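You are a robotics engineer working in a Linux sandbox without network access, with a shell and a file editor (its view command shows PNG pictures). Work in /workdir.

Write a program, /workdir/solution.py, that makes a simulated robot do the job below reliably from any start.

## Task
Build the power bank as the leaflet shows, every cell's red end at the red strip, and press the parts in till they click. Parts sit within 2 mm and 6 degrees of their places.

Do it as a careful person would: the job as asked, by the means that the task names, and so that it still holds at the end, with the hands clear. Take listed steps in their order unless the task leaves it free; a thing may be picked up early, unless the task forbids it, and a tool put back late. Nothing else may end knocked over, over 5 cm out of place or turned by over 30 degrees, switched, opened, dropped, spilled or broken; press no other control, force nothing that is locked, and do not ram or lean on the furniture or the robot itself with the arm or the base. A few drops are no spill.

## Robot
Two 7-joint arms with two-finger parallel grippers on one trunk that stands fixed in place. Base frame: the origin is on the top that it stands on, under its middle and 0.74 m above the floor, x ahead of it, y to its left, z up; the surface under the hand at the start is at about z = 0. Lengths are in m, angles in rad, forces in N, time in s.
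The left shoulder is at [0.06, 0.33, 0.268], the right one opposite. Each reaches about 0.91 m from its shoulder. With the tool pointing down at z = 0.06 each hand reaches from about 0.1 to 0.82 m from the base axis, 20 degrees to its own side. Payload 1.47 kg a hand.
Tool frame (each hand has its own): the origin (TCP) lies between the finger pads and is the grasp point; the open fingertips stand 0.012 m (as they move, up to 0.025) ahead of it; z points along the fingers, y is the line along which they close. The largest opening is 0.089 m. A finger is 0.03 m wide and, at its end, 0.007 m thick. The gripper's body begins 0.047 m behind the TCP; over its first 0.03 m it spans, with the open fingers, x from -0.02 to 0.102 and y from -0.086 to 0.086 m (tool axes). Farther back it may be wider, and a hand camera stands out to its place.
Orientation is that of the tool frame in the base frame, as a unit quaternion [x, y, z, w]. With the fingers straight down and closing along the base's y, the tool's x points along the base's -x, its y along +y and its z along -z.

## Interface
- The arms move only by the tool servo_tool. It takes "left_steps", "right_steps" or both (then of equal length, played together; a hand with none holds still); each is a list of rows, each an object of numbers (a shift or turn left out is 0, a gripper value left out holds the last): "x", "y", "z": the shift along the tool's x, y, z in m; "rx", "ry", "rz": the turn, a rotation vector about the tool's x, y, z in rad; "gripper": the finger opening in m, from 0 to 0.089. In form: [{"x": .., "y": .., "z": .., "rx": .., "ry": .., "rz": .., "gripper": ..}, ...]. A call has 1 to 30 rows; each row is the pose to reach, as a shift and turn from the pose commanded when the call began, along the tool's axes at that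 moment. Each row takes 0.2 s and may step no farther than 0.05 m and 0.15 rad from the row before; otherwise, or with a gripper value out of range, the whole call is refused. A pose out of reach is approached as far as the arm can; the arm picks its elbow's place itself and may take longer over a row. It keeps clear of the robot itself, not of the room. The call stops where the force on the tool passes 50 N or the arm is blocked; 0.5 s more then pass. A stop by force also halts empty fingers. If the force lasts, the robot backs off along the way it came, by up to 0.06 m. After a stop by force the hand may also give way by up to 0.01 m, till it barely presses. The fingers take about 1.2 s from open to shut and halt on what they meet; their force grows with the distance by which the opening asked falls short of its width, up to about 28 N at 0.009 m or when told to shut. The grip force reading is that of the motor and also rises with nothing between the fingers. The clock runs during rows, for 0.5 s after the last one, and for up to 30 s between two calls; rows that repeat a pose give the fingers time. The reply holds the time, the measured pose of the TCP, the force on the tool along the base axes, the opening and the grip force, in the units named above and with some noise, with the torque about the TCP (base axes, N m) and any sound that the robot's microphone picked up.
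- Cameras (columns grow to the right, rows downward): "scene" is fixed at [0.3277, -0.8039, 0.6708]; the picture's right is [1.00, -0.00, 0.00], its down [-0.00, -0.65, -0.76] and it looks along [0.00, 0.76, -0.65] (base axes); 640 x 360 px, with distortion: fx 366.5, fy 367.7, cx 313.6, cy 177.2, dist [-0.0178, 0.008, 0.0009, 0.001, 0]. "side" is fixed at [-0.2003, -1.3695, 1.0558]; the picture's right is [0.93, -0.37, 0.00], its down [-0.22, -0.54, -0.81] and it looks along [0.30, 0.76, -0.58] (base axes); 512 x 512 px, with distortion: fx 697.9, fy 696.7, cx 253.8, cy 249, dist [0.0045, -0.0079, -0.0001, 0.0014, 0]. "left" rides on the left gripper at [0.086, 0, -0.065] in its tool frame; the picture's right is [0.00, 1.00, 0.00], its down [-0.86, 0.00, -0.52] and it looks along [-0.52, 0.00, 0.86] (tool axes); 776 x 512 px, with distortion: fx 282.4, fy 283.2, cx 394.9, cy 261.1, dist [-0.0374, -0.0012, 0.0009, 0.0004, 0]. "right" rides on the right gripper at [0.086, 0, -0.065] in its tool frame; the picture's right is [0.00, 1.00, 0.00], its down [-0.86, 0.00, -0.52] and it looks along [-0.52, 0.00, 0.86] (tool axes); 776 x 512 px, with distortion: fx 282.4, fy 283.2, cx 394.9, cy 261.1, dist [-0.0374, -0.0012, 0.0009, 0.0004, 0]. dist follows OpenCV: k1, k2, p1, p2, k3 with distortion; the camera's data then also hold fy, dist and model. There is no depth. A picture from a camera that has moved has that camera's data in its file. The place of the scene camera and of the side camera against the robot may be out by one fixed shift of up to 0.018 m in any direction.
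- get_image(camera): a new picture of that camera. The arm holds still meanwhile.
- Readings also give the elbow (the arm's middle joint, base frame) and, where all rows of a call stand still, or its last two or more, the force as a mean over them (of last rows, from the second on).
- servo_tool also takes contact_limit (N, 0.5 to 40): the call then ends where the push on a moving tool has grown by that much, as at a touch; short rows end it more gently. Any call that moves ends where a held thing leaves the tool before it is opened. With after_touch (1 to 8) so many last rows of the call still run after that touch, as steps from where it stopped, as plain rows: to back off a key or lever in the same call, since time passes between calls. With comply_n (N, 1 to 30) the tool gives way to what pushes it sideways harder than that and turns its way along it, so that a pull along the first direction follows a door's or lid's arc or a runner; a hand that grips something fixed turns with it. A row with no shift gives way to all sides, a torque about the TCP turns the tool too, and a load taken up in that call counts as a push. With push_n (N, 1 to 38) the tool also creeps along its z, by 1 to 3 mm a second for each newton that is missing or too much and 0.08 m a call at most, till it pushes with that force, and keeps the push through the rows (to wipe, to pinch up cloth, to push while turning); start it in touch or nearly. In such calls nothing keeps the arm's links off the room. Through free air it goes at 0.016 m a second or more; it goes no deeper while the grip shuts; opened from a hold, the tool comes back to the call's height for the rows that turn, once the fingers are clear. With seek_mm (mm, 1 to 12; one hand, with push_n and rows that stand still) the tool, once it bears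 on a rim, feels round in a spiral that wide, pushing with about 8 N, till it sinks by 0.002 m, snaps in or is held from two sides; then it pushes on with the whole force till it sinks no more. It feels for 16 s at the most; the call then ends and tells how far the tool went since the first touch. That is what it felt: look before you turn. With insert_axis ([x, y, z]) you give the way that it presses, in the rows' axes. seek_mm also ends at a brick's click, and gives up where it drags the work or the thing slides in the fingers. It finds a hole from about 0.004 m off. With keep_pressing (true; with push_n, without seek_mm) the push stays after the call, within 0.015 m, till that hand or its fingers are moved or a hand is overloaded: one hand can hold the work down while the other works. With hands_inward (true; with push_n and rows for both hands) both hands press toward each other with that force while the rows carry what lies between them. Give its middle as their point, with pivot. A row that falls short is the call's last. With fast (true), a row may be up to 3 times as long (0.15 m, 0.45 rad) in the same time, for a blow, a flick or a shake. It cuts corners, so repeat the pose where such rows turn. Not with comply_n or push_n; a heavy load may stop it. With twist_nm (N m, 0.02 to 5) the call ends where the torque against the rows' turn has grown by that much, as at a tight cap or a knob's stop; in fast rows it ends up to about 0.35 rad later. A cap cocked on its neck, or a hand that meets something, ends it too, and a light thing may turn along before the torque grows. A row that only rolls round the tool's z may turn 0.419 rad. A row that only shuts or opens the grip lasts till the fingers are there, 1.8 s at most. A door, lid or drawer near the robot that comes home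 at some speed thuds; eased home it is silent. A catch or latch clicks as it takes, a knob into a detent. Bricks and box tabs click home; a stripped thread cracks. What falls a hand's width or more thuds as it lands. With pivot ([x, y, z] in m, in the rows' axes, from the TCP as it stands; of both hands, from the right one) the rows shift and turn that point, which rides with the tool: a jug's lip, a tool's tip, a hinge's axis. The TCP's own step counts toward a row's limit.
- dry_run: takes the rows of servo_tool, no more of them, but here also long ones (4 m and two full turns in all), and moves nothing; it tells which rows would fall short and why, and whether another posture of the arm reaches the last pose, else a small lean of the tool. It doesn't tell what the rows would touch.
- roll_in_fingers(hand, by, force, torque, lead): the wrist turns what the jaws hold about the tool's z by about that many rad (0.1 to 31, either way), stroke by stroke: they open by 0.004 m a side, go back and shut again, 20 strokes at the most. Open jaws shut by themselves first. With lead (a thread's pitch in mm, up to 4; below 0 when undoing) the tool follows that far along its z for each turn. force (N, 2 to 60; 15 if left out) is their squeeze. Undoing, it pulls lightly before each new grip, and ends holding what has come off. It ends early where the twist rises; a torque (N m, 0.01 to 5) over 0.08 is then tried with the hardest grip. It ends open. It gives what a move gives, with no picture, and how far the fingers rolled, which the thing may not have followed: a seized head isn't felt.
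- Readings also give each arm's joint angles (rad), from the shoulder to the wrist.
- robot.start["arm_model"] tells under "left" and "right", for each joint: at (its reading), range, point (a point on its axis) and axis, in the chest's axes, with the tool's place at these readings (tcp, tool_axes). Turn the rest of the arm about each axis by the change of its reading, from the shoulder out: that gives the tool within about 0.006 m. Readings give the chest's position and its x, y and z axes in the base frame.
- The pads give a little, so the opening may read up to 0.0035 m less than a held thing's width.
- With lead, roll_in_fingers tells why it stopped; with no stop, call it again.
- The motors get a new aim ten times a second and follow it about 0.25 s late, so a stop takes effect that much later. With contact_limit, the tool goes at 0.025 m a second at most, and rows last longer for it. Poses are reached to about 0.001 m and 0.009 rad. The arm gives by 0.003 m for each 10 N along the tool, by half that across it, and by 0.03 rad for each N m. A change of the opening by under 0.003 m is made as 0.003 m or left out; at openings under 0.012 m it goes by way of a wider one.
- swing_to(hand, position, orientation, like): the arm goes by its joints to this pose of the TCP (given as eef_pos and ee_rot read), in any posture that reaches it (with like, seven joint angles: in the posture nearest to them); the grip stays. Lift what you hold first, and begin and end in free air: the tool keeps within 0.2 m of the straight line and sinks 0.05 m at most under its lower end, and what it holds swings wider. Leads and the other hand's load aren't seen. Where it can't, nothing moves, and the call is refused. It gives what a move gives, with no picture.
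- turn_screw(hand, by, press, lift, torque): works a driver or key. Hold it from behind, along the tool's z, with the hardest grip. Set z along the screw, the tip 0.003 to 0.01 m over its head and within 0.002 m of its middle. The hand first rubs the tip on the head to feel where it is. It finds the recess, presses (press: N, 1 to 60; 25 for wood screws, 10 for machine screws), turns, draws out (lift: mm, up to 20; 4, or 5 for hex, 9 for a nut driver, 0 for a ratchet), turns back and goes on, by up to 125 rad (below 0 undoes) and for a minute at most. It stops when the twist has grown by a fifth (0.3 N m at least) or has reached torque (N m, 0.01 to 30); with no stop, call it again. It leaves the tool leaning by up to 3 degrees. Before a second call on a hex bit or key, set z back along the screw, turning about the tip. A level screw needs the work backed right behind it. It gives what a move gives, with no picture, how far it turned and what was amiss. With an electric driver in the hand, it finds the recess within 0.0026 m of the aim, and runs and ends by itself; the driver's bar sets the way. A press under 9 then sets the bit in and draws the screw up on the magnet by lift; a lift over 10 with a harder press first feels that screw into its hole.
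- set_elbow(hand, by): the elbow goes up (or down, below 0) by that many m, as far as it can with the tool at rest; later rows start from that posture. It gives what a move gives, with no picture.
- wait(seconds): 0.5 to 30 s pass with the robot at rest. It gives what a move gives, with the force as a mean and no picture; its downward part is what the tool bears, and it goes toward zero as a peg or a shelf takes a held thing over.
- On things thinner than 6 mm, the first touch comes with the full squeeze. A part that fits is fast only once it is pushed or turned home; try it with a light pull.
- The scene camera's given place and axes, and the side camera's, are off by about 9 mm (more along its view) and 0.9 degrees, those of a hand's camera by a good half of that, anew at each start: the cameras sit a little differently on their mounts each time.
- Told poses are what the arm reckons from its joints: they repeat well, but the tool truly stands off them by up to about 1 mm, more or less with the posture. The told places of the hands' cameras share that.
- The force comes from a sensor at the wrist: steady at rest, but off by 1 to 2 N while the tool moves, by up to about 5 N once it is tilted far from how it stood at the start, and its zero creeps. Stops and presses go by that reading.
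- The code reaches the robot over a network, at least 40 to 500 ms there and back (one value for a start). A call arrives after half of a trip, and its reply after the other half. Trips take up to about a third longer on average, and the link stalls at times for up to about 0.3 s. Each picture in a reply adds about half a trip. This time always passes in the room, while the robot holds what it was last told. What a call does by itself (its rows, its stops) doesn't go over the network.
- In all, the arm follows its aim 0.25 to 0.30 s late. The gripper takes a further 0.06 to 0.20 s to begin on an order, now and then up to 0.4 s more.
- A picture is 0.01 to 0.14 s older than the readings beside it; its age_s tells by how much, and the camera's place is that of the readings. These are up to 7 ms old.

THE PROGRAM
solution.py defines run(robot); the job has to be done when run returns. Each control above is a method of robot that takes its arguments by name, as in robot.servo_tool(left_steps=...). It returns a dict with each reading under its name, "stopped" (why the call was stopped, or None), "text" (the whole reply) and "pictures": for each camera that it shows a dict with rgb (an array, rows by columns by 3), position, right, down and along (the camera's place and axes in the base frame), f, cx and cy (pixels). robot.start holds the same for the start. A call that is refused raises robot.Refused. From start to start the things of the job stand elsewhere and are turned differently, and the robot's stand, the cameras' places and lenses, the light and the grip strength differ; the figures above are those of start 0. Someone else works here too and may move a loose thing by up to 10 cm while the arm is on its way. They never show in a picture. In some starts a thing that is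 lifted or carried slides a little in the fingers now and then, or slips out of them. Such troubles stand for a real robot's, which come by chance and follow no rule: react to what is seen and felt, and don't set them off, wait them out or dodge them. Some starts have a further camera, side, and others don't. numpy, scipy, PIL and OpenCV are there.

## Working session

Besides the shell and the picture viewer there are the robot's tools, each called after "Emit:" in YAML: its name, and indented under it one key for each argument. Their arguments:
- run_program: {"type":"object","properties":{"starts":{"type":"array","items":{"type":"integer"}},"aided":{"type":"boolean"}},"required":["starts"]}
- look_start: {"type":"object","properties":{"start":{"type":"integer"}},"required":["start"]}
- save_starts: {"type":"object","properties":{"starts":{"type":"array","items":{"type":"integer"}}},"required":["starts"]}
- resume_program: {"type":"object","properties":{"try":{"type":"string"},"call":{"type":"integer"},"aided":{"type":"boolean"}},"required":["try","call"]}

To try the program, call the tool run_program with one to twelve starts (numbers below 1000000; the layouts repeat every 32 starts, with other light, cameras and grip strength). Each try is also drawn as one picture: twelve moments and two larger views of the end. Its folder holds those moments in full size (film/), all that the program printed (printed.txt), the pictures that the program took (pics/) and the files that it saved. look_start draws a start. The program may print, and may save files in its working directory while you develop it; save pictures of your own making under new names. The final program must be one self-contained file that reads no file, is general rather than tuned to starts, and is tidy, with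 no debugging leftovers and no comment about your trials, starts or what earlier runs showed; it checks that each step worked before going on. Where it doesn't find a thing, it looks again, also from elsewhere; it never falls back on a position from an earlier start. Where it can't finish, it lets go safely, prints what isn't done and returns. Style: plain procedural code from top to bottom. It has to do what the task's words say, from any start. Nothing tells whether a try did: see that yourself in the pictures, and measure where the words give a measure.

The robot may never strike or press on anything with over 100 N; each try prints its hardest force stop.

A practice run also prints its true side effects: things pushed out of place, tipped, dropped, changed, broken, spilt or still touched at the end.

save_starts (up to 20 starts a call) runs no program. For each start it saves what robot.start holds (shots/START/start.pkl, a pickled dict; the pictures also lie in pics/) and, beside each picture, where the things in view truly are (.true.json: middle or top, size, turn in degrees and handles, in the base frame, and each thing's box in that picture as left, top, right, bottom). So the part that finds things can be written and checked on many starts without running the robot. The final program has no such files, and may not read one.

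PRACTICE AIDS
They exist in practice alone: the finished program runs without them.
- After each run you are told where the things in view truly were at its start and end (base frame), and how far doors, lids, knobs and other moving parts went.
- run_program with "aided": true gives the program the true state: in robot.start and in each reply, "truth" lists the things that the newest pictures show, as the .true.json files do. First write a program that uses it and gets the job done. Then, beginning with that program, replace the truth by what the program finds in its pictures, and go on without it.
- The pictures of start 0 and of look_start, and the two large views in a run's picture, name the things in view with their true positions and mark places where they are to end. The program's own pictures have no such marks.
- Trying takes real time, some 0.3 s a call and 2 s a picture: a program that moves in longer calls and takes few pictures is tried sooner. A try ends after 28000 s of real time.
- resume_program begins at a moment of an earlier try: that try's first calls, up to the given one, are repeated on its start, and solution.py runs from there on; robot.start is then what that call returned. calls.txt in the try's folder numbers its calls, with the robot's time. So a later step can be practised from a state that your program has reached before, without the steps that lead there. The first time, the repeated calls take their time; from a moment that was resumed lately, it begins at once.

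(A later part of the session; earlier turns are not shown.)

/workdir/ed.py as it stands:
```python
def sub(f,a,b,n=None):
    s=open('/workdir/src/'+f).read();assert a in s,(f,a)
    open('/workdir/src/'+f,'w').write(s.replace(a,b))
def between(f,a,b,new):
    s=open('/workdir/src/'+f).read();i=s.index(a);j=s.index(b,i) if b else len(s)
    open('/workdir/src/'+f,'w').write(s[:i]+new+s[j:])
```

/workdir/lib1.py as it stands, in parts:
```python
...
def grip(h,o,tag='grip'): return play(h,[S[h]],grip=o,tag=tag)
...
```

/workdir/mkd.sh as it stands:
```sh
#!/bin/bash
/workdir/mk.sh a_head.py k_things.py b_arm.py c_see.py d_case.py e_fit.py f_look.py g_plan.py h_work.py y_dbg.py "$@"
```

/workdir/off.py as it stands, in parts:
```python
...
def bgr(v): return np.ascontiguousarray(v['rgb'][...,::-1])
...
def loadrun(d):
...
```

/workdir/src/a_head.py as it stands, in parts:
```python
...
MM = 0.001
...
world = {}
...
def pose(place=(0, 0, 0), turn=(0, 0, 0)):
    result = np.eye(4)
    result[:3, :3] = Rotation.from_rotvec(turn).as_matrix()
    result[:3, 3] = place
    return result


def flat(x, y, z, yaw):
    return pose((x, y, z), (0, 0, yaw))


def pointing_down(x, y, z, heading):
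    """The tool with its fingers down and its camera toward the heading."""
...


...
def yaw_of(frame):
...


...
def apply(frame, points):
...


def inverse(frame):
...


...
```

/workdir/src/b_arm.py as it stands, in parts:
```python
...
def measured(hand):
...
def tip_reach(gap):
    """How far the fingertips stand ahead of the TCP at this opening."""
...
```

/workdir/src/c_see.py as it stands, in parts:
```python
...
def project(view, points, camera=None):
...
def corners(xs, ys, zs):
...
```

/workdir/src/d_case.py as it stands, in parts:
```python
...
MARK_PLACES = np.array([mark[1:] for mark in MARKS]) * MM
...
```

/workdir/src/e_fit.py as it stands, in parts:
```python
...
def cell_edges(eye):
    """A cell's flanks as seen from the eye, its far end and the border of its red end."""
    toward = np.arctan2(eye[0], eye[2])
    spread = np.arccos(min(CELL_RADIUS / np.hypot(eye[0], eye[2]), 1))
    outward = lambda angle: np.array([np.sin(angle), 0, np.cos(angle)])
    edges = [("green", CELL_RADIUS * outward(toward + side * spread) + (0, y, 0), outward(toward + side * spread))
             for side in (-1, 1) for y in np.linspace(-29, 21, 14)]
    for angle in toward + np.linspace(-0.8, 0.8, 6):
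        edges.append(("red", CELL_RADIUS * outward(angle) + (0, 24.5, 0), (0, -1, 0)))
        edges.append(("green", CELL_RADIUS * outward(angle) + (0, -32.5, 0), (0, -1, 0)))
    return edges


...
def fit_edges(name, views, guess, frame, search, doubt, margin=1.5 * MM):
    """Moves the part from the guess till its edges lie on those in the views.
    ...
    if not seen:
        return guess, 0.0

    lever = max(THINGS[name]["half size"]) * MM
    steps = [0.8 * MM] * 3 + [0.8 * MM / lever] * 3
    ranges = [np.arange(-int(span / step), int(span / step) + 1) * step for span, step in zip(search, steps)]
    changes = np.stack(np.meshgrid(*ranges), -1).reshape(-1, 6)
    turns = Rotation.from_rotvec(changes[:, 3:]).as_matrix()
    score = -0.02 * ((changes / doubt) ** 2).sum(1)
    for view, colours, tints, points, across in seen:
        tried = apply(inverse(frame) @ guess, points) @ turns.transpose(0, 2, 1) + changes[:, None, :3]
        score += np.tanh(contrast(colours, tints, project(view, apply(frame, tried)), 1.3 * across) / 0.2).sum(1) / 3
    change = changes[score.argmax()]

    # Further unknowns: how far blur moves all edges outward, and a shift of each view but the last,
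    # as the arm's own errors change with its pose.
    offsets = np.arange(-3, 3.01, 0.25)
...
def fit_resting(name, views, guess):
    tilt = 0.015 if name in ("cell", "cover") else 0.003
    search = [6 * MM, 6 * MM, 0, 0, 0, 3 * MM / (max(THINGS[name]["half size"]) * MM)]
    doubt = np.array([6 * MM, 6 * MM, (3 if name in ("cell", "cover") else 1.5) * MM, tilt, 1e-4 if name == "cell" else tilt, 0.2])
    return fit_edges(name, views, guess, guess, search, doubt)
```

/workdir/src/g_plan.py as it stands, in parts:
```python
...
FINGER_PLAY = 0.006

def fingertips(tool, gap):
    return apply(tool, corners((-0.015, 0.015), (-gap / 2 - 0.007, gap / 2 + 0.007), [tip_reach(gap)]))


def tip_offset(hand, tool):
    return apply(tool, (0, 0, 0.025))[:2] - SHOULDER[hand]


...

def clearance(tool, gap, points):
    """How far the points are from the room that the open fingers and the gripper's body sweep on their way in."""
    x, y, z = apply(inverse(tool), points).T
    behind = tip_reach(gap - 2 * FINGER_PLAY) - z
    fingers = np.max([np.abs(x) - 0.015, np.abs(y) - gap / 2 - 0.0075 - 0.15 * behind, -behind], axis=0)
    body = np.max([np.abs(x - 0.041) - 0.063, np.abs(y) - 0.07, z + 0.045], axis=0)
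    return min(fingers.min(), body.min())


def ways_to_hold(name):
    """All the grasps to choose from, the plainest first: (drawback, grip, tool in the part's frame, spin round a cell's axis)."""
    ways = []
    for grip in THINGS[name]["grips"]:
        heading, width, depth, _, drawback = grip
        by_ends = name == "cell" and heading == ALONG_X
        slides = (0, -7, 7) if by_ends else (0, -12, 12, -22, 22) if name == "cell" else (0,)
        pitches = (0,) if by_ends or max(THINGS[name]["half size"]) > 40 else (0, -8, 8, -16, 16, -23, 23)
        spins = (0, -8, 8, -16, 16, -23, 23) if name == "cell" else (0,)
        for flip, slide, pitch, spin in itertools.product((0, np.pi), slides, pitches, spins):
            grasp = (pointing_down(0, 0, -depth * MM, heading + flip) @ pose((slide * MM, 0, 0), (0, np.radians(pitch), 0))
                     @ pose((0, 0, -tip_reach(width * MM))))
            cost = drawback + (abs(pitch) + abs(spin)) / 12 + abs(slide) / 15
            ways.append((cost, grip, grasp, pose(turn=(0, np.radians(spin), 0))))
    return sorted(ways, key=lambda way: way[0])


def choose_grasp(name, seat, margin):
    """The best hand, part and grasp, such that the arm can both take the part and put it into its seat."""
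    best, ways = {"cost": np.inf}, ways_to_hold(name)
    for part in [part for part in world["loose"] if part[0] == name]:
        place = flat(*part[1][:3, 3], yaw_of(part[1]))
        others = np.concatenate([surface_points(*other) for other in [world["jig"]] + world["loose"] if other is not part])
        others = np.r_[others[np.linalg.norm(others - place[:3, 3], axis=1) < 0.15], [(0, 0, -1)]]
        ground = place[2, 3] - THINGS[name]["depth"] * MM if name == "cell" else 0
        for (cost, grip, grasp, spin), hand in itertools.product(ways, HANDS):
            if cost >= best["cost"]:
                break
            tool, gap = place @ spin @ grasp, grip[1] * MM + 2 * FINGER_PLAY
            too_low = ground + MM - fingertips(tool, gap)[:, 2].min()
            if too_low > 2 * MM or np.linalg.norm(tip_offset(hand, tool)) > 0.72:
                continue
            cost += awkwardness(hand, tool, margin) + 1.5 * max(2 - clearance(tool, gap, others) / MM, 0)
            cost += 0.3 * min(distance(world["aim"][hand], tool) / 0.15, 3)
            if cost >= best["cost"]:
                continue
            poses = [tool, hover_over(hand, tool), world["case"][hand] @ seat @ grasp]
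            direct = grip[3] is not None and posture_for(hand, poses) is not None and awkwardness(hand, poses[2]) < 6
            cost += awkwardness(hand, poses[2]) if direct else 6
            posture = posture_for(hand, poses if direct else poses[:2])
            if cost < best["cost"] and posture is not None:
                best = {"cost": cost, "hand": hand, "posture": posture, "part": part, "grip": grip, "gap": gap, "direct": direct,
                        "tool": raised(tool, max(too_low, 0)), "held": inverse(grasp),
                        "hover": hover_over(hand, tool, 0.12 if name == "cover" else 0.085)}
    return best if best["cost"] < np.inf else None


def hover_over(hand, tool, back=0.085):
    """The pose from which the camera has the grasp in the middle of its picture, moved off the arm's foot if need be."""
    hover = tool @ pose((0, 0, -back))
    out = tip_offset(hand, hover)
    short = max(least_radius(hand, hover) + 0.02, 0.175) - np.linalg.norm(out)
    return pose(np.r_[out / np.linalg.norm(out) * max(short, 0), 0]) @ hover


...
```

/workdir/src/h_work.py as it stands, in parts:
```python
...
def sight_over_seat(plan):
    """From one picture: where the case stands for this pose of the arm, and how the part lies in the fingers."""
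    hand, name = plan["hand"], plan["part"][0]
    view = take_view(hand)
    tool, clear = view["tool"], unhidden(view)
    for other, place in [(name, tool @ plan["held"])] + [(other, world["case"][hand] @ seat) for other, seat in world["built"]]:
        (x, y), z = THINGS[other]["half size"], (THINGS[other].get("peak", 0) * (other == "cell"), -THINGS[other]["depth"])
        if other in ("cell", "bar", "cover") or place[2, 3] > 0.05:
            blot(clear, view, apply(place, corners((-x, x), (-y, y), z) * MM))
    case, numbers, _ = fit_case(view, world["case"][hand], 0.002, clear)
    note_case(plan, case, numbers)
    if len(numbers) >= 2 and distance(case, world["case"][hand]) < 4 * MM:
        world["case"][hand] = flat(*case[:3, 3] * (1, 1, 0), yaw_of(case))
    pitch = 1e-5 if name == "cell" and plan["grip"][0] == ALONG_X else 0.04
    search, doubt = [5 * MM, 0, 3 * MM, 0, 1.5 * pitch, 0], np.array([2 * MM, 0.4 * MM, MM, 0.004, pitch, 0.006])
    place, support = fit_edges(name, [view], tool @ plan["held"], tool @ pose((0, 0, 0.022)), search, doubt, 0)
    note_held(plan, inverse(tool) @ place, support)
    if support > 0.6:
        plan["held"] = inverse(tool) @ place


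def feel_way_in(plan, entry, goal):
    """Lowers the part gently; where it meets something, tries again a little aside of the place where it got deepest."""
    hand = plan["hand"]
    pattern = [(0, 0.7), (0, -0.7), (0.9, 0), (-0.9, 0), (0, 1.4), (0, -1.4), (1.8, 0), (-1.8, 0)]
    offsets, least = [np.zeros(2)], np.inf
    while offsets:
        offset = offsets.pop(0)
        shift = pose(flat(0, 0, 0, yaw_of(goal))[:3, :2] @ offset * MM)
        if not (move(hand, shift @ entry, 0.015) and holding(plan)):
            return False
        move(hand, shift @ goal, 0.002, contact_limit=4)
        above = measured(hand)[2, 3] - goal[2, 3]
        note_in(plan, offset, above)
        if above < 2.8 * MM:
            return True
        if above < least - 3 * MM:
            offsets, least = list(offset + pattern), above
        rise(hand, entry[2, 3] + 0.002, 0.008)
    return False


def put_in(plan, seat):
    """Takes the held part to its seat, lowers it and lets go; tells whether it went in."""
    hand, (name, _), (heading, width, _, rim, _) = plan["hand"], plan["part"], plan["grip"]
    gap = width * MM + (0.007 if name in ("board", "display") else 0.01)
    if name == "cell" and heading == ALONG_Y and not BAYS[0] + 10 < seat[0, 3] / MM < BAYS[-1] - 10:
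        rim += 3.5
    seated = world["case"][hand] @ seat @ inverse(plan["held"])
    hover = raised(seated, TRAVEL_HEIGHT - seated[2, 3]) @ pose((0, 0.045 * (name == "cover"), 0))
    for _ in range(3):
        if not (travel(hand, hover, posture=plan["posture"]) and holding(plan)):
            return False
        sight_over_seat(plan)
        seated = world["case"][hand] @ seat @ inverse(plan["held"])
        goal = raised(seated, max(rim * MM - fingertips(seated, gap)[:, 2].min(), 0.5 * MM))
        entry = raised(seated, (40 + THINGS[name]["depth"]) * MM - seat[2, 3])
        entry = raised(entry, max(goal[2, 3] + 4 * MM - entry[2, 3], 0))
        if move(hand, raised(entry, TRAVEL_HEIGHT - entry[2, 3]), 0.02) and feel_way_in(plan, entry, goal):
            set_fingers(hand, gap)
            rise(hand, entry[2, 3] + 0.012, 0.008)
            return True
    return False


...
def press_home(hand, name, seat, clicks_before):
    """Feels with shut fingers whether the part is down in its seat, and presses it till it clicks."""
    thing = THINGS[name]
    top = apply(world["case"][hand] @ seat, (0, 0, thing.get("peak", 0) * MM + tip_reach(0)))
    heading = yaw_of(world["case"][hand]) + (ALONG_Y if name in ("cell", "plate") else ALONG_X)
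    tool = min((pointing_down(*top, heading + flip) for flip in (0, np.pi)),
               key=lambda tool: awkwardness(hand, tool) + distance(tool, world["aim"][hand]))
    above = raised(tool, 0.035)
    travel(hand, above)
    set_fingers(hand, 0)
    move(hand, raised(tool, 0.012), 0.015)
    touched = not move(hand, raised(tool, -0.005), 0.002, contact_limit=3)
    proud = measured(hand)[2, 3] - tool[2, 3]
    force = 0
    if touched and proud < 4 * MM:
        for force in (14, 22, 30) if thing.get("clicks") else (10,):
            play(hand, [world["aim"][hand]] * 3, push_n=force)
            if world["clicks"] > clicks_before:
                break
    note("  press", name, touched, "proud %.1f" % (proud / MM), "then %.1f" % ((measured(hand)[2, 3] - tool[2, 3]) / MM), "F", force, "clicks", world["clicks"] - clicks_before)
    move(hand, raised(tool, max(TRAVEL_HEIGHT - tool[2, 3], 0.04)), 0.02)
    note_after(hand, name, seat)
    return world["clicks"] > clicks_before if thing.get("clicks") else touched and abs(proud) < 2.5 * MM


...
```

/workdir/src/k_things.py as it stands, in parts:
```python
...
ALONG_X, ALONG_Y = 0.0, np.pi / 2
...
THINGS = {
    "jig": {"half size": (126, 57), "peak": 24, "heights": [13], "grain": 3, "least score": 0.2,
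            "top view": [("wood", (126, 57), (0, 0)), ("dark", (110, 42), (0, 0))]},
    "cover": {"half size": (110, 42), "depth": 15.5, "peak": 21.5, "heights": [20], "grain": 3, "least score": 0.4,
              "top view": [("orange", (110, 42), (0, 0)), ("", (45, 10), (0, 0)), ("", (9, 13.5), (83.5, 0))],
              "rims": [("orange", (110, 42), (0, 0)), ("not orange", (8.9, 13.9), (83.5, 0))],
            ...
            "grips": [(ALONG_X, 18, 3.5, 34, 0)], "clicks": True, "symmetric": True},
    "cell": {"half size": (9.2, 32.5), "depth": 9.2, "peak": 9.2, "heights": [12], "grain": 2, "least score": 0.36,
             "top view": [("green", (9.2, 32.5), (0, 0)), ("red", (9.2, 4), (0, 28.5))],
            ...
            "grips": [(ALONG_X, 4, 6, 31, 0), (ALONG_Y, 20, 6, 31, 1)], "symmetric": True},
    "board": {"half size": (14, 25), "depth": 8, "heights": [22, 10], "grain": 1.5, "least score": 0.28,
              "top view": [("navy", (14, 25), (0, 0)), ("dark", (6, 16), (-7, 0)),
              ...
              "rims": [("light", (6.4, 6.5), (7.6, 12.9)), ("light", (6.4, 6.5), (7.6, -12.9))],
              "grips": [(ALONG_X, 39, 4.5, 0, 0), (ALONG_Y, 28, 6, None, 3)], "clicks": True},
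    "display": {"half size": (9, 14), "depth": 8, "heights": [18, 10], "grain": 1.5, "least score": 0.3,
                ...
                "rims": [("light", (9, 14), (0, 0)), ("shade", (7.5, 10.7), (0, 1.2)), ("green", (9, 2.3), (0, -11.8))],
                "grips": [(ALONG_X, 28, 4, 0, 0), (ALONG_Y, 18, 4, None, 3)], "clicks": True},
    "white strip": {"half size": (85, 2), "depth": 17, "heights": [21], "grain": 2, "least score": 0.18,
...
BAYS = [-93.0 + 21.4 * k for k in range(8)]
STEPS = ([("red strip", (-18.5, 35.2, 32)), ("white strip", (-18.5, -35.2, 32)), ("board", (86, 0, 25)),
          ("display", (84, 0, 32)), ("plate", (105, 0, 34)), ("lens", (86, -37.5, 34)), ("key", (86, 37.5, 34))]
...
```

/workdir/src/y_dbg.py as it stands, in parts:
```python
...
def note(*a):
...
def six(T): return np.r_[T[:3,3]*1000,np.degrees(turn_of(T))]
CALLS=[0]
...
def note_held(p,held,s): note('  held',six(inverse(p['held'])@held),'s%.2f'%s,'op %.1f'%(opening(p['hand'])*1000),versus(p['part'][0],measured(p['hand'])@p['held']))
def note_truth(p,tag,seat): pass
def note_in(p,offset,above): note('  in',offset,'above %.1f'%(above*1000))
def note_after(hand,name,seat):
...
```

```bash
cd /workdir; python3 - <<'E'
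from ed import *
sub('e_fit.py','(0, 24.5, 0)','(0, 24.1, 0)')
sub('e_fit.py','''    return fit_edges(name, views, guess, guess, search, doubt)''','''    guesses = [flat(*guess[:2, 3], height * MM, yaw_of(guess)) for height in THINGS[name]["heights"]]
    return max((fit_edges(name, views, guess, guess, search, doubt) for guess in guesses), key=lambda fit: fit[1])''')
sub('k_things.py','"heights": [22, 10]','"heights": [22.5, 10]');sub('k_things.py','"depth": 8, "heights": [22.5','"depth": 8.5, "heights": [22.5')
sub('k_things.py','("board", (86, 0, 25))','("board", (86, 0, 23.5))')
sub('k_things.py','[(ALONG_X, 39, 4.5, 0, 0), (ALONG_Y, 28, 6, None, 3)], "clicks": True','[(ALONG_X, 39, 4.5, 0, 0), (ALONG_Y, 28, 7.5, None, 3)], "grip shift": -1, "clicks": True')
sub('k_things.py','(ALONG_Y, 18, 4, None, 3)], "clicks": True','(ALONG_Y, 18, 4, None, 3)], "grip shift": 1, "clicks": True')
sub('g_plan.py','''            grasp = (pointing_down(0, 0, -depth * MM, heading + flip) @ pose((slide * MM, 0, 0), (0, np.radians(pitch), 0))
                     @ pose((0, 0, -tip_reach(width * MM))))''','''            tips = pointing_down(THINGS[name].get("grip shift", 0) * MM * (heading == ALONG_X), 0, -depth * MM, heading + flip)
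            grasp = tips @ pose((slide * MM, 0, 0), (0, np.radians(pitch), 0)) @ pose((0, 0, -tip_reach(width * MM)))''')
between('g_plan.py','def fingertips(','def tip_offset','''def lowest_fingertip(tool, width):
    outer = width / 2 + FINGER_PLAY + 0.007
    return apply(tool, corners((-0.015, 0.015), (-outer, outer), [tip_reach(width)]))[:, 2].min()


''')
sub('g_plan.py','def clearance(tool, gap, points):','def clearance(tool, width, points):')
sub('g_plan.py','tip_reach(gap - 2 * FINGER_PLAY) - z','tip_reach(width) - z');sub('g_plan.py','np.abs(y) - gap / 2 - 0.0075','np.abs(y) - width / 2 - FINGER_PLAY - 0.0075')
sub('g_plan.py','tool, gap = place @ spin @ grasp, grip[1] * MM + 2 * FINGER_PLAY','tool, width = place @ spin @ grasp, grip[1] * MM')
sub('g_plan.py','fingertips(tool, gap)[:, 2].min()','lowest_fingertip(tool, width)');sub('g_plan.py','clearance(tool, gap, others)','clearance(tool, width, others)')
sub('g_plan.py','"gap": gap,','"gap": width + 2 * FINGER_PLAY,')
sub('g_plan.py','+ 0.02, 0.175)','+ 0.02, 0.19)')
sub('g_plan.py','''            if cost < best["cost"] and posture is not None:''','''            cost += 0.5 * (posture != world["posture"][hand])
            if cost < best["cost"] and posture is not None:''')
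sub('h_work.py','fingertips(seated, gap)[:, 2].min()','lowest_fingertip(seated, width * MM)')
between('h_work.py','    pitch = 1e-5 if','def feel_way_in','''    pitch = 1e-5 if name == "cell" and plan["grip"][0] == ALONG_X else 0.015
    search, doubt = [5 * MM, 0, 3 * MM, 0, 3 * pitch, 0], np.array([0.6 * MM, 0.4 * MM, 1.5 * MM, 0.003, pitch, 0.005])
    place, support = fit_edges(name, [view], tool @ plan["held"], tool @ pose((0, 0, 0.022)), search, doubt, 0)
    note_held(plan, inverse(tool) @ place, support)
    if support > 0.7:
        plan["held"] = inverse(tool) @ place
        plan["held"][1, 3] = 0


''')
sub('e_fit.py','score = -0.02 * ((changes / doubt) ** 2).sum(1)','score = -0.02 * ((changes / np.maximum(doubt, search)) ** 2).sum(1)')
sub('h_work.py','        note_in(plan, offset, above)','        note_in(plan, offset, above)')
sub('h_work.py','    gap = width * MM + (0.007','    plan["seat"] = seat\n    gap = width * MM + (0.007')
sub('y_dbg.py',"note('  in',offset,'above %.1f'%(above*1000))","note('  in',offset,'above %.1f'%(above*1000),six(inverse(world['case'][p['hand']]@p['seat'])@measured(p['hand'])@p['held'])[[0,1,2,5]],'call',CALLS[0])")
sub('h_work.py','top = apply(world["case"][hand] @ seat, (0, 0, thing.get("peak", 0) * MM + tip_reach(0)))','top = apply(world["case"][hand] @ seat, (0, 0, thing.get("peak", 0) * MM + tip_reach(0)))')
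sub('k_things.py','"depth": 8.5, "heights"','"depth": 8.5, "peak": 0.7, "heights"')
sub('k_things.py','"depth": 9.2, "peak": 9.2','"depth": 9.2, "peak": 8.7')
E
./mkd.sh; python3 - <<'E'
from off import *
V=loadrun('runs/023_start7');v=V[87];i=bgr(v)
for q in project(v,apply(v['case']['right'],MARK_PLACES[16:])): cv2.circle(i,tuple(q.round().astype(int)),8,(0,255,0),1)
cv2.imwrite('v/m.png',i)
E
```

```text
1099 ../solution.py
```

View /workdir/v/m.png

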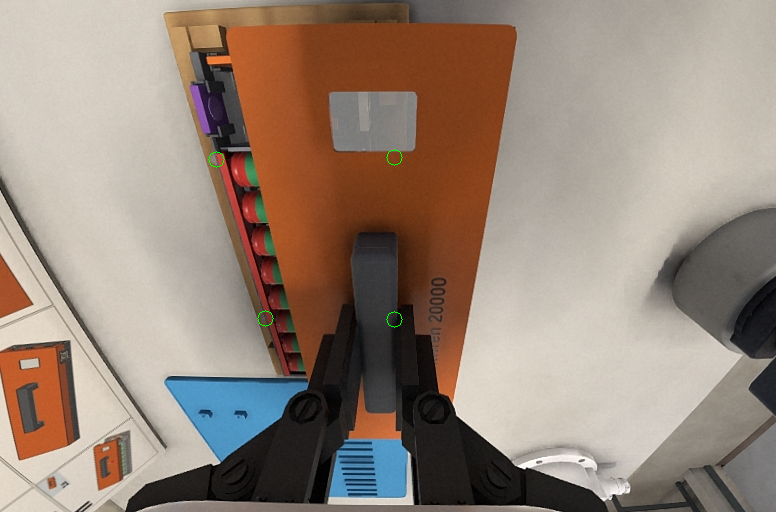

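```bash
cd /workdir; ls; ls src; wc -l src/*.py solution.py; cat mkd.sh mk.sh
```

```text
__pycache__
ba.py
ba2.py
ba3.py
ba7.pkl
body.py
col.py
e7.pkl
ed.py
geo.py
geo2.py
geo3.py
kin.py
kin0.py
kin2.py
lay.py
lib0.py
lib1.py
mk.sh
mkd.sh
mont.py
off.py
pics
runs
shots
show.py
solution.py
src
start0
t1.py
t2.py
t3.py
t4.py
t5.py
t6.py
t7.py
t8.py
t9.py
truth.py
v
vis.py
a_head.py
b_arm.py
c_see.py
d_case.py
e_fit.py
f_look.py
g_plan.py
h_work.py
k_things.py
t_data.py
t_map.py
t_survey.py
t_sw.py
y_dbg.py
    68 src/a_head.py
   177 src/b_arm.py
   158 src/c_see.py
    71 src/d_case.py
   101 src/e_fit.py
    77 src/f_look.py
   128 src/g_plan.py
   202 src/h_work.py
    60 src/k_things.py
    30 src/t_data.py
    29 src/t_map.py
    12 src/t_survey.py
    10 src/t_sw.py
    57 src/y_dbg.py
  1099 solution.py
  2279 total
#!/bin/bash
/workdir/mk.sh a_head.py k_things.py b_arm.py c_see.py d_case.py e_fit.py f_look.py g_plan.py h_work.py y_dbg.py "$@"
#!/bin/bash
cd /workdir/src && cat "$@" > ../solution.py && python3 -m py_compile ../solution.py && wc -l ../solution.py
```

```bash
cd /workdir; cat src/a_head.py src/k_things.py src/b_arm.py
```

```text
"""Builds the power bank kit, guided by the two hand cameras.

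Poses are 4 x 4 matrices in the base frame; lengths are in metres unless a name says mm.
"""
import itertools

import cv2
import numpy as np
from scipy.optimize import least_squares
from scipy.spatial.transform import Rotation

MM = 0.001
HANDS = ("left", "right")
SHOULDER = {"left": np.array([0.06, 0.33]), "right": np.array([0.06, -0.33])}
OUTER_SIDE = {"left": 1, "right": -1}
TRAVEL_HEIGHT = 0.11

# What the program has learnt so far: readings, camera corrections, places of things.
world = {}


# ---------------------------------------------------------------- poses

def wrap(angle):
    return (angle + np.pi) % (2 * np.pi) - np.pi


def pose(place=(0, 0, 0), turn=(0, 0, 0)):
    result = np.eye(4)
    result[:3, :3] = Rotation.from_rotvec(turn).as_matrix()
    result[:3, 3] = place
    return result


def flat(x, y, z, yaw):
    return pose((x, y, z), (0, 0, yaw))


def pointing_down(x, y, z, heading):
    """The tool with its fingers down and its camera toward the heading."""
    return flat(x, y, z, heading) @ np.diag([1.0, -1.0, -1.0, 1.0])


def raised(frame, by):
    return pose((0, 0, by)) @ frame


def yaw_of(frame):
    return np.arctan2(frame[1, 0], frame[0, 0])


def turn_of(frame):
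    return Rotation.from_matrix(frame[:3, :3]).as_rotvec()


def apply(frame, points):
    return np.asarray(points, float) @ frame[:3, :3].T + frame[:3, 3]


def inverse(frame):
    return np.linalg.inv(frame)


def distance(first, second):
    """How far apart two poses are; a turn counts as the way of a point 0.2 m from its axis."""
    return np.linalg.norm(np.r_[first[:3, 3] - second[:3, 3], 0.2 * turn_of(inverse(first) @ second)])


# ---------------------------------------------------------------- the things

# Mixtures of red, green and blue in which a part stands out from what is round it.
TINTS = {"light": (1, 0, 0), "shade": (0, -1, 0), "red": (1, -1, 0), "orange": (1, 0, -1), "yellow": (0.5, 0.5, -1),
         "purple": (1, -0.6, 0), "green": (-0.3, 1, -0.7), "not orange": (-1, 0, 1)}
CELL_RADIUS = 9.2
ALONG_X, ALONG_Y = 0.0, np.pi / 2

# Each thing's frame lies in the middle of its top face (a cell's on its axis); all in mm.
#   half size, depth, peak: its extent round, below and above the frame;  heights: where the frame may lie at rest
#   top view: painted patches (paint, half size, centre), later ones on top, to be seen that far below the frame
#   rims: rectangles (tint, half size, centre) of its top face that hold more of the tint than their surroundings
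#   grips: (heading of the hand's camera, width, depth of the fingertips, height that they must keep in the case
#           or None where they don't fit into it, drawback)
THINGS = {
    "jig": {"half size": (126, 57), "peak": 24, "heights": [13], "grain": 3, "least score": 0.2,
            "top view": [("wood", (126, 57), (0, 0)), ("dark", (110, 42), (0, 0))]},
    "cover": {"half size": (110, 42), "depth": 15.5, "peak": 21.5, "heights": [20], "grain": 3, "least score": 0.4,
              "top view": [("orange", (110, 42), (0, 0)), ("", (45, 10), (0, 0)), ("", (9, 13.5), (83.5, 0))],
              "rims": [("orange", (110, 42), (0, 0)), ("not orange", (8.9, 13.9), (83.5, 0))],
              "grips": [(ALONG_X, 16, -7.5, 0, 0)], "clicks": True},
    "bar": {"half size": (88, 9), "depth": 3, "heights": [17, 5], "grain": 2.5, "least score": 0.45,
            "top view": [("yellow", (88, 9), (0, 0))], "rims": [("yellow", (88, 9), (0, 0))],
            "grips": [(ALONG_X, 18, 3.5, 34, 0)], "clicks": True, "symmetric": True},
    "cell": {"half size": (9.2, 32.5), "depth": 9.2, "peak": 8.7, "heights": [12], "grain": 2, "least score": 0.36,
             "top view": [("green", (9.2, 32.5), (0, 0)), ("red", (9.2, 4), (0, 28.5))],
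             "grips": [(ALONG_X, 65, 3, 33.5, 0), (ALONG_Y, 18.4, 2, 34.2, 0.5)], "clicks": True},
    "red strip": {"half size": (85, 2), "depth": 17, "heights": [21], "grain": 2, "least score": 0.2,
                  "top view": [("red", (85, 2), (0, 0))], "rims": [("red", (85, 2), (0, 0))],
                  "grips": [(ALONG_X, 4, 6, 30.5, 0)], "symmetric": True},
    "plate": {"half size": (1.5, 29), "depth": 19, "heights": [23], "grain": 2, "least score": 0.2,
              "top view": [("orange", (3, 29), (0, 0))], "below": 8, "rims": [("orange", (1.5, 29), (0, 0))],
              "grips": [(ALONG_Y, 3, 7, 31.5, 0)], "symmetric": True},
    "key": {"half size": (10, 2), "depth": 19, "heights": [23], "grain": 1.5, "least score": 0.12,
            "top view": [("purple", (10, 3), (0, 0))], "below": 6, "rims": [("purple", (10, 2), (0, 0))],
            "grips": [(ALONG_X, 4, 6, 31, 0), (ALONG_Y, 20, 6, 31, 1)], "symmetric": True},
    "board": {"half size": (14, 25), "depth": 8.5, "peak": 0.7, "heights": [22.5, 10], "grain": 1.5, "least score": 0.28,
              "top view": [("navy", (14, 25), (0, 0)), ("dark", (6, 16), (-7, 0)),
                           ("grey", (6.4, 6.5), (7.6, 12.9)), ("grey", (6.4, 6.5), (7.6, -12.9))],
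              "rims": [("light", (6.4, 6.5), (7.6, 12.9)), ("light", (6.4, 6.5), (7.6, -12.9))],
              "grips": [(ALONG_X, 39, 4.5, 0, 0), (ALONG_Y, 28, 7.5, None, 3)], "grip shift": -1, "clicks": True},
    "display": {"half size": (9, 14), "depth": 8, "heights": [18, 10], "grain": 1.5, "least score": 0.3,
                "top view": [("grey", (9, 14), (0, 0)), ("green", (9, 2), (0, -12))],
                "rims": [("light", (9, 14), (0, 0)), ("shade", (7.5, 10.7), (0, 1.2)), ("green", (9, 2.3), (0, -11.8))],
                "grips": [(ALONG_X, 28, 4, 0, 0), (ALONG_Y, 18, 4, None, 3)], "grip shift": 1, "clicks": True},
    "white strip": {"half size": (85, 2), "depth": 17, "heights": [21], "grain": 2, "least score": 0.18,
                    "top view": [("white", (85, 2), (0, 0))], "rims": [("light", (85, 2), (0, 0))],
                    "grips": [(ALONG_X, 4, 6, 30.5, 0)], "symmetric": True},
    "lens": {"half size": (10, 2), "depth": 19, "heights": [23], "grain": 1.5, "least score": 0.3,
             "top view": [("white", (10, 2), (0, 0))], "rims": [("light", (10, 2), (0, 0))],
             "grips": [(ALONG_X, 4, 6, 31, 0), (ALONG_Y, 20, 6, 31, 1)], "symmetric": True},
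}

# The leaflet's steps: each part with the place of its frame in the case's frame, in mm.
BAYS = [-93.0 + 21.4 * k for k in range(8)]
STEPS = ([("red strip", (-18.5, 35.2, 32)), ("white strip", (-18.5, -35.2, 32)), ("board", (86, 0, 23.5)),
          ("display", (84, 0, 32)), ("plate", (105, 0, 34)), ("lens", (86, -37.5, 34)), ("key", (86, 37.5, 34))]
         + [("cell", (x, 0, 24)) for x in BAYS] + [("bar", (-18.5, 0, 36.5)), ("cover", (0, 0, 38.7))])


# ---------------------------------------------------------------- arms

def other_hand(hand):
    return HANDS[hand == "left"]


def measured(hand):
    reply = world["reply"]
    return pose(reply[hand + "_eef_pos"], Rotation.from_quat(reply[hand + "_ee_rot"]).as_rotvec())


def opening(hand):
    return world["reply"][hand + "_opening"]


def tip_reach(gap):
    """How far the fingertips stand ahead of the TCP at this opening."""
    return np.interp(gap / MM, [0, 8, 20, 30, 40, 60, 75, 89], [24.5, 25.3, 25.3, 25.1, 24.2, 21.2, 17.2, 12.2]) * MM


def rows_for(hand, poses, gap):
    back = inverse(world["aim"][hand])
    rows = []
    for goal in poses:
        step = back @ goal
        row = dict(zip(("x", "y", "z", "rx", "ry", "rz"), map(float, np.r_[step[:3, 3], turn_of(step)])))
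        if gap is not None:
            row["gripper"] = float(gap)
        rows.append(row)
    return {hand + "_steps": rows}


def play(hand, poses, gap=None, **options):
    """Runs the tool through the poses; tells whether it arrived at the last one."""
    for first in range(0, len(poses), 30):
        chunk = poses[first:first + 30]
        reply = world["reply"] = world["robot"].servo_tool(**rows_for(hand, chunk, gap), **options)
        world["clicks"] += reply["text"].count("heard: snap")
        goal, now = chunk[-1], measured(hand)
        miss = np.r_[now[:3, 3] - goal[:3, 3], turn_of(now @ inverse(goal))]
        # Rows count from the commanded pose: small misses are joint steps, large ones have moved that pose.
        large = np.abs(miss) > [1.5 * MM] * 3 + [0.015] * 3
        taken = np.where(large, miss, 0.2 * miss)
        aim = pose(turn=taken[3:]) @ goal
        aim[:3, 3] = goal[:3, 3] + taken[:3]
        world["aim"][hand] = aim
        note_move(hand, miss, reply, options)
        if reply["stopped"] or "out of reach" in reply["text"]:
            return False
    return True


def straight(start, goal, step=0.04):
    shift, turn = goal[:3, 3] - start[:3, 3], turn_of(inverse(start) @ goal)
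    count = int(max(np.linalg.norm(shift) / step, np.linalg.norm(turn) / 0.13)) + 1
    return [pose(shift * k / count) @ start @ pose(turn=turn * k / count) for k in range(1, count + 1)]


def can_reach(hand, poses):
    return "every row is in reach" in world["robot"].dry_run(**rows_for(hand, poses, None))["text"]


def move(hand, goal, step=0.04, gap=None, **options):
    return play(hand, straight(world["aim"][hand], goal, step), gap, **options)


def rise(hand, height, step=0.03):
    aim = world["aim"][hand]
    return aim[2, 3] > height - 0.004 or move(hand, raised(aim, height - aim[2, 3]), step)


def set_fingers(hand, gap):
    play(hand, [world["aim"][hand]], gap)
    return opening(hand)


def to_polar(hand, tool, posture):
    """Radius, bearing, height, heading against the bearing and lean of a tool pose, seen from the shoulder."""
    out = tool[:2, 3] - SHOULDER[hand]
    bearing = np.arctan2(out[1], out[0])
    axis = flat(0, 0, 0, -bearing)[:3, :3] @ tool[:3, 2]
    lean = np.cross([0, 0, -1], axis) / np.sinc(np.arccos(np.clip(-axis[2], -1, 1)) / np.pi)
    twist = yaw_of(pose(turn=-lean) @ flat(0, 0, 0, -bearing) @ tool)
    middle = -2.4 * posture
    return np.array([np.hypot(*out), bearing, tool[2, 3], middle + wrap(twist - middle), lean[0], lean[1]])


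def from_polar(hand, radius, bearing, height, twist, lean_aside=0.0, lean_in=0.0):
    place = flat(*SHOULDER[hand], height, bearing) @ pose((radius, 0, 0), (lean_aside, lean_in, 0))
    return place @ pointing_down(0, 0, 0, twist)


def suits(hand, tool, posture):
    """Posture 0 is the usual one; with the wrist flipped to either side (1, -1) the tool gets nearer the arm's foot."""
    radius, _, _, twist, _, lean_in = to_polar(hand, tool, posture)
    if posture == 0:
        return radius + 0.2 * min(lean_in, 0.1) >= 0.23 and abs(twist) <= 2.55
    return radius <= 0.48 and -4.85 <= twist * posture <= 0.15


def posture_for(hand, tools):
    side = 1 if to_polar(hand, tools[0], 0)[3] < 0 else -1
    for posture in (world["posture"][hand], 0, side, -side):
        if all(suits(hand, tool, posture) for tool in tools):
            return posture
    return None


def arc(hand, goal):
    """A way round the arm's own foot that keeps back from the leaflet while the tool turns."""
    start, front = world["aim"][hand], world["front"]
    inner = [pose((min(front - tool[0, 3], 0), 0, 0)) @ tool for tool in (start, goal)]
    first, last = (to_polar(hand, tool, world["posture"][hand]) for tool in inner)
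    change = last - first
    length = np.linalg.norm([change[0], change[1] * max(first[0], last[0]), change[2]])
    turn = max(abs(change[1] + change[3]) + np.linalg.norm(change[4:]), abs(change[1]))
    count = int(max(length / 0.034, turn / 0.12)) + 1
    poses = straight(start, inner[0], 0.03)
    for k in range(1, count + 1):
        point = first + change * k / count
        point[0] = min(point[0], (front - SHOULDER[hand][0]) / max(np.cos(point[1]), 0.1))
        poses += straight(poses[-1], from_polar(hand, *point), 0.045)
    return poses + straight(poses[-1], goal, 0.03)


def swing(hand, tool, posture):
    _, bearing, _, twist, _, _ = to_polar(hand, tool, posture)
    if posture == 0:
        like = np.array([bearing, -0.5, 0, 2.4, 0, 1.0, -twist])
    else:
        like = np.array([bearing - 1.95 * posture, 0.37, 2.27 * posture, 2.05, 2.6 * posture, -0.89, -2.6 * posture - twist])
    like[::2] *= -OUTER_SIDE[hand]
    world["reply"] = world["robot"].swing_to(
        hand=hand, position=tool[:3, 3].tolist(), like=like.tolist(),
        orientation=Rotation.from_matrix(tool[:3, :3]).as_quat().tolist())
    world["aim"][hand], world["posture"][hand] = tool, posture
    note_swing(hand, like, tool)


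def change_posture(hand, posture):
    station = from_polar(hand, 0.40, 0.7 * OUTER_SIDE[hand], 0.30, 0.0, lean_in=-0.5)
    play(hand, arc(hand, station))
    if posture and world["posture"][hand]:
        swing(hand, station, 0)
    swing(hand, station, posture)


def park(hand):
    if not world["parked"][hand]:
        rise(hand, TRAVEL_HEIGHT)
        play(hand, arc(hand, from_polar(hand, 0.36, 1.45 * OUTER_SIDE[hand], 0.22, 0.0, lean_in=0.35)))
        world["parked"][hand] = True


def travel(hand, goal, gap=None, posture=None):
    """Takes the tool over the things on the table to a pose above them. Only an empty hand can change its posture."""
    park(other_hand(hand))
    world["parked"][hand] = False
    if posture is None:
        posture = posture_for(hand, [goal]) or 0
    rise(hand, min(TRAVEL_HEIGHT, goal[2, 3]))
    if posture != world["posture"][hand]:
        rise(hand, TRAVEL_HEIGHT)
        change_posture(hand, posture)
    elif distance(world["aim"][hand], goal) < 0.11:
        return move(hand, goal, 0.03, gap)
    return play(hand, arc(hand, goal), gap)


def start_up(robot):
    world.update(robot=robot, reply=robot.start, clicks=0, aim={}, posture={}, parked={}, case={}, loose=[], built=[], front=0.40,
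                 mount={hand: np.zeros(6) for hand in HANDS})
    for hand in HANDS:
        swing(hand, from_polar(hand, 0.33, 0.3 * OUTER_SIDE[hand], 0.32, 0.0), 0)
        world["parked"][hand] = False
```

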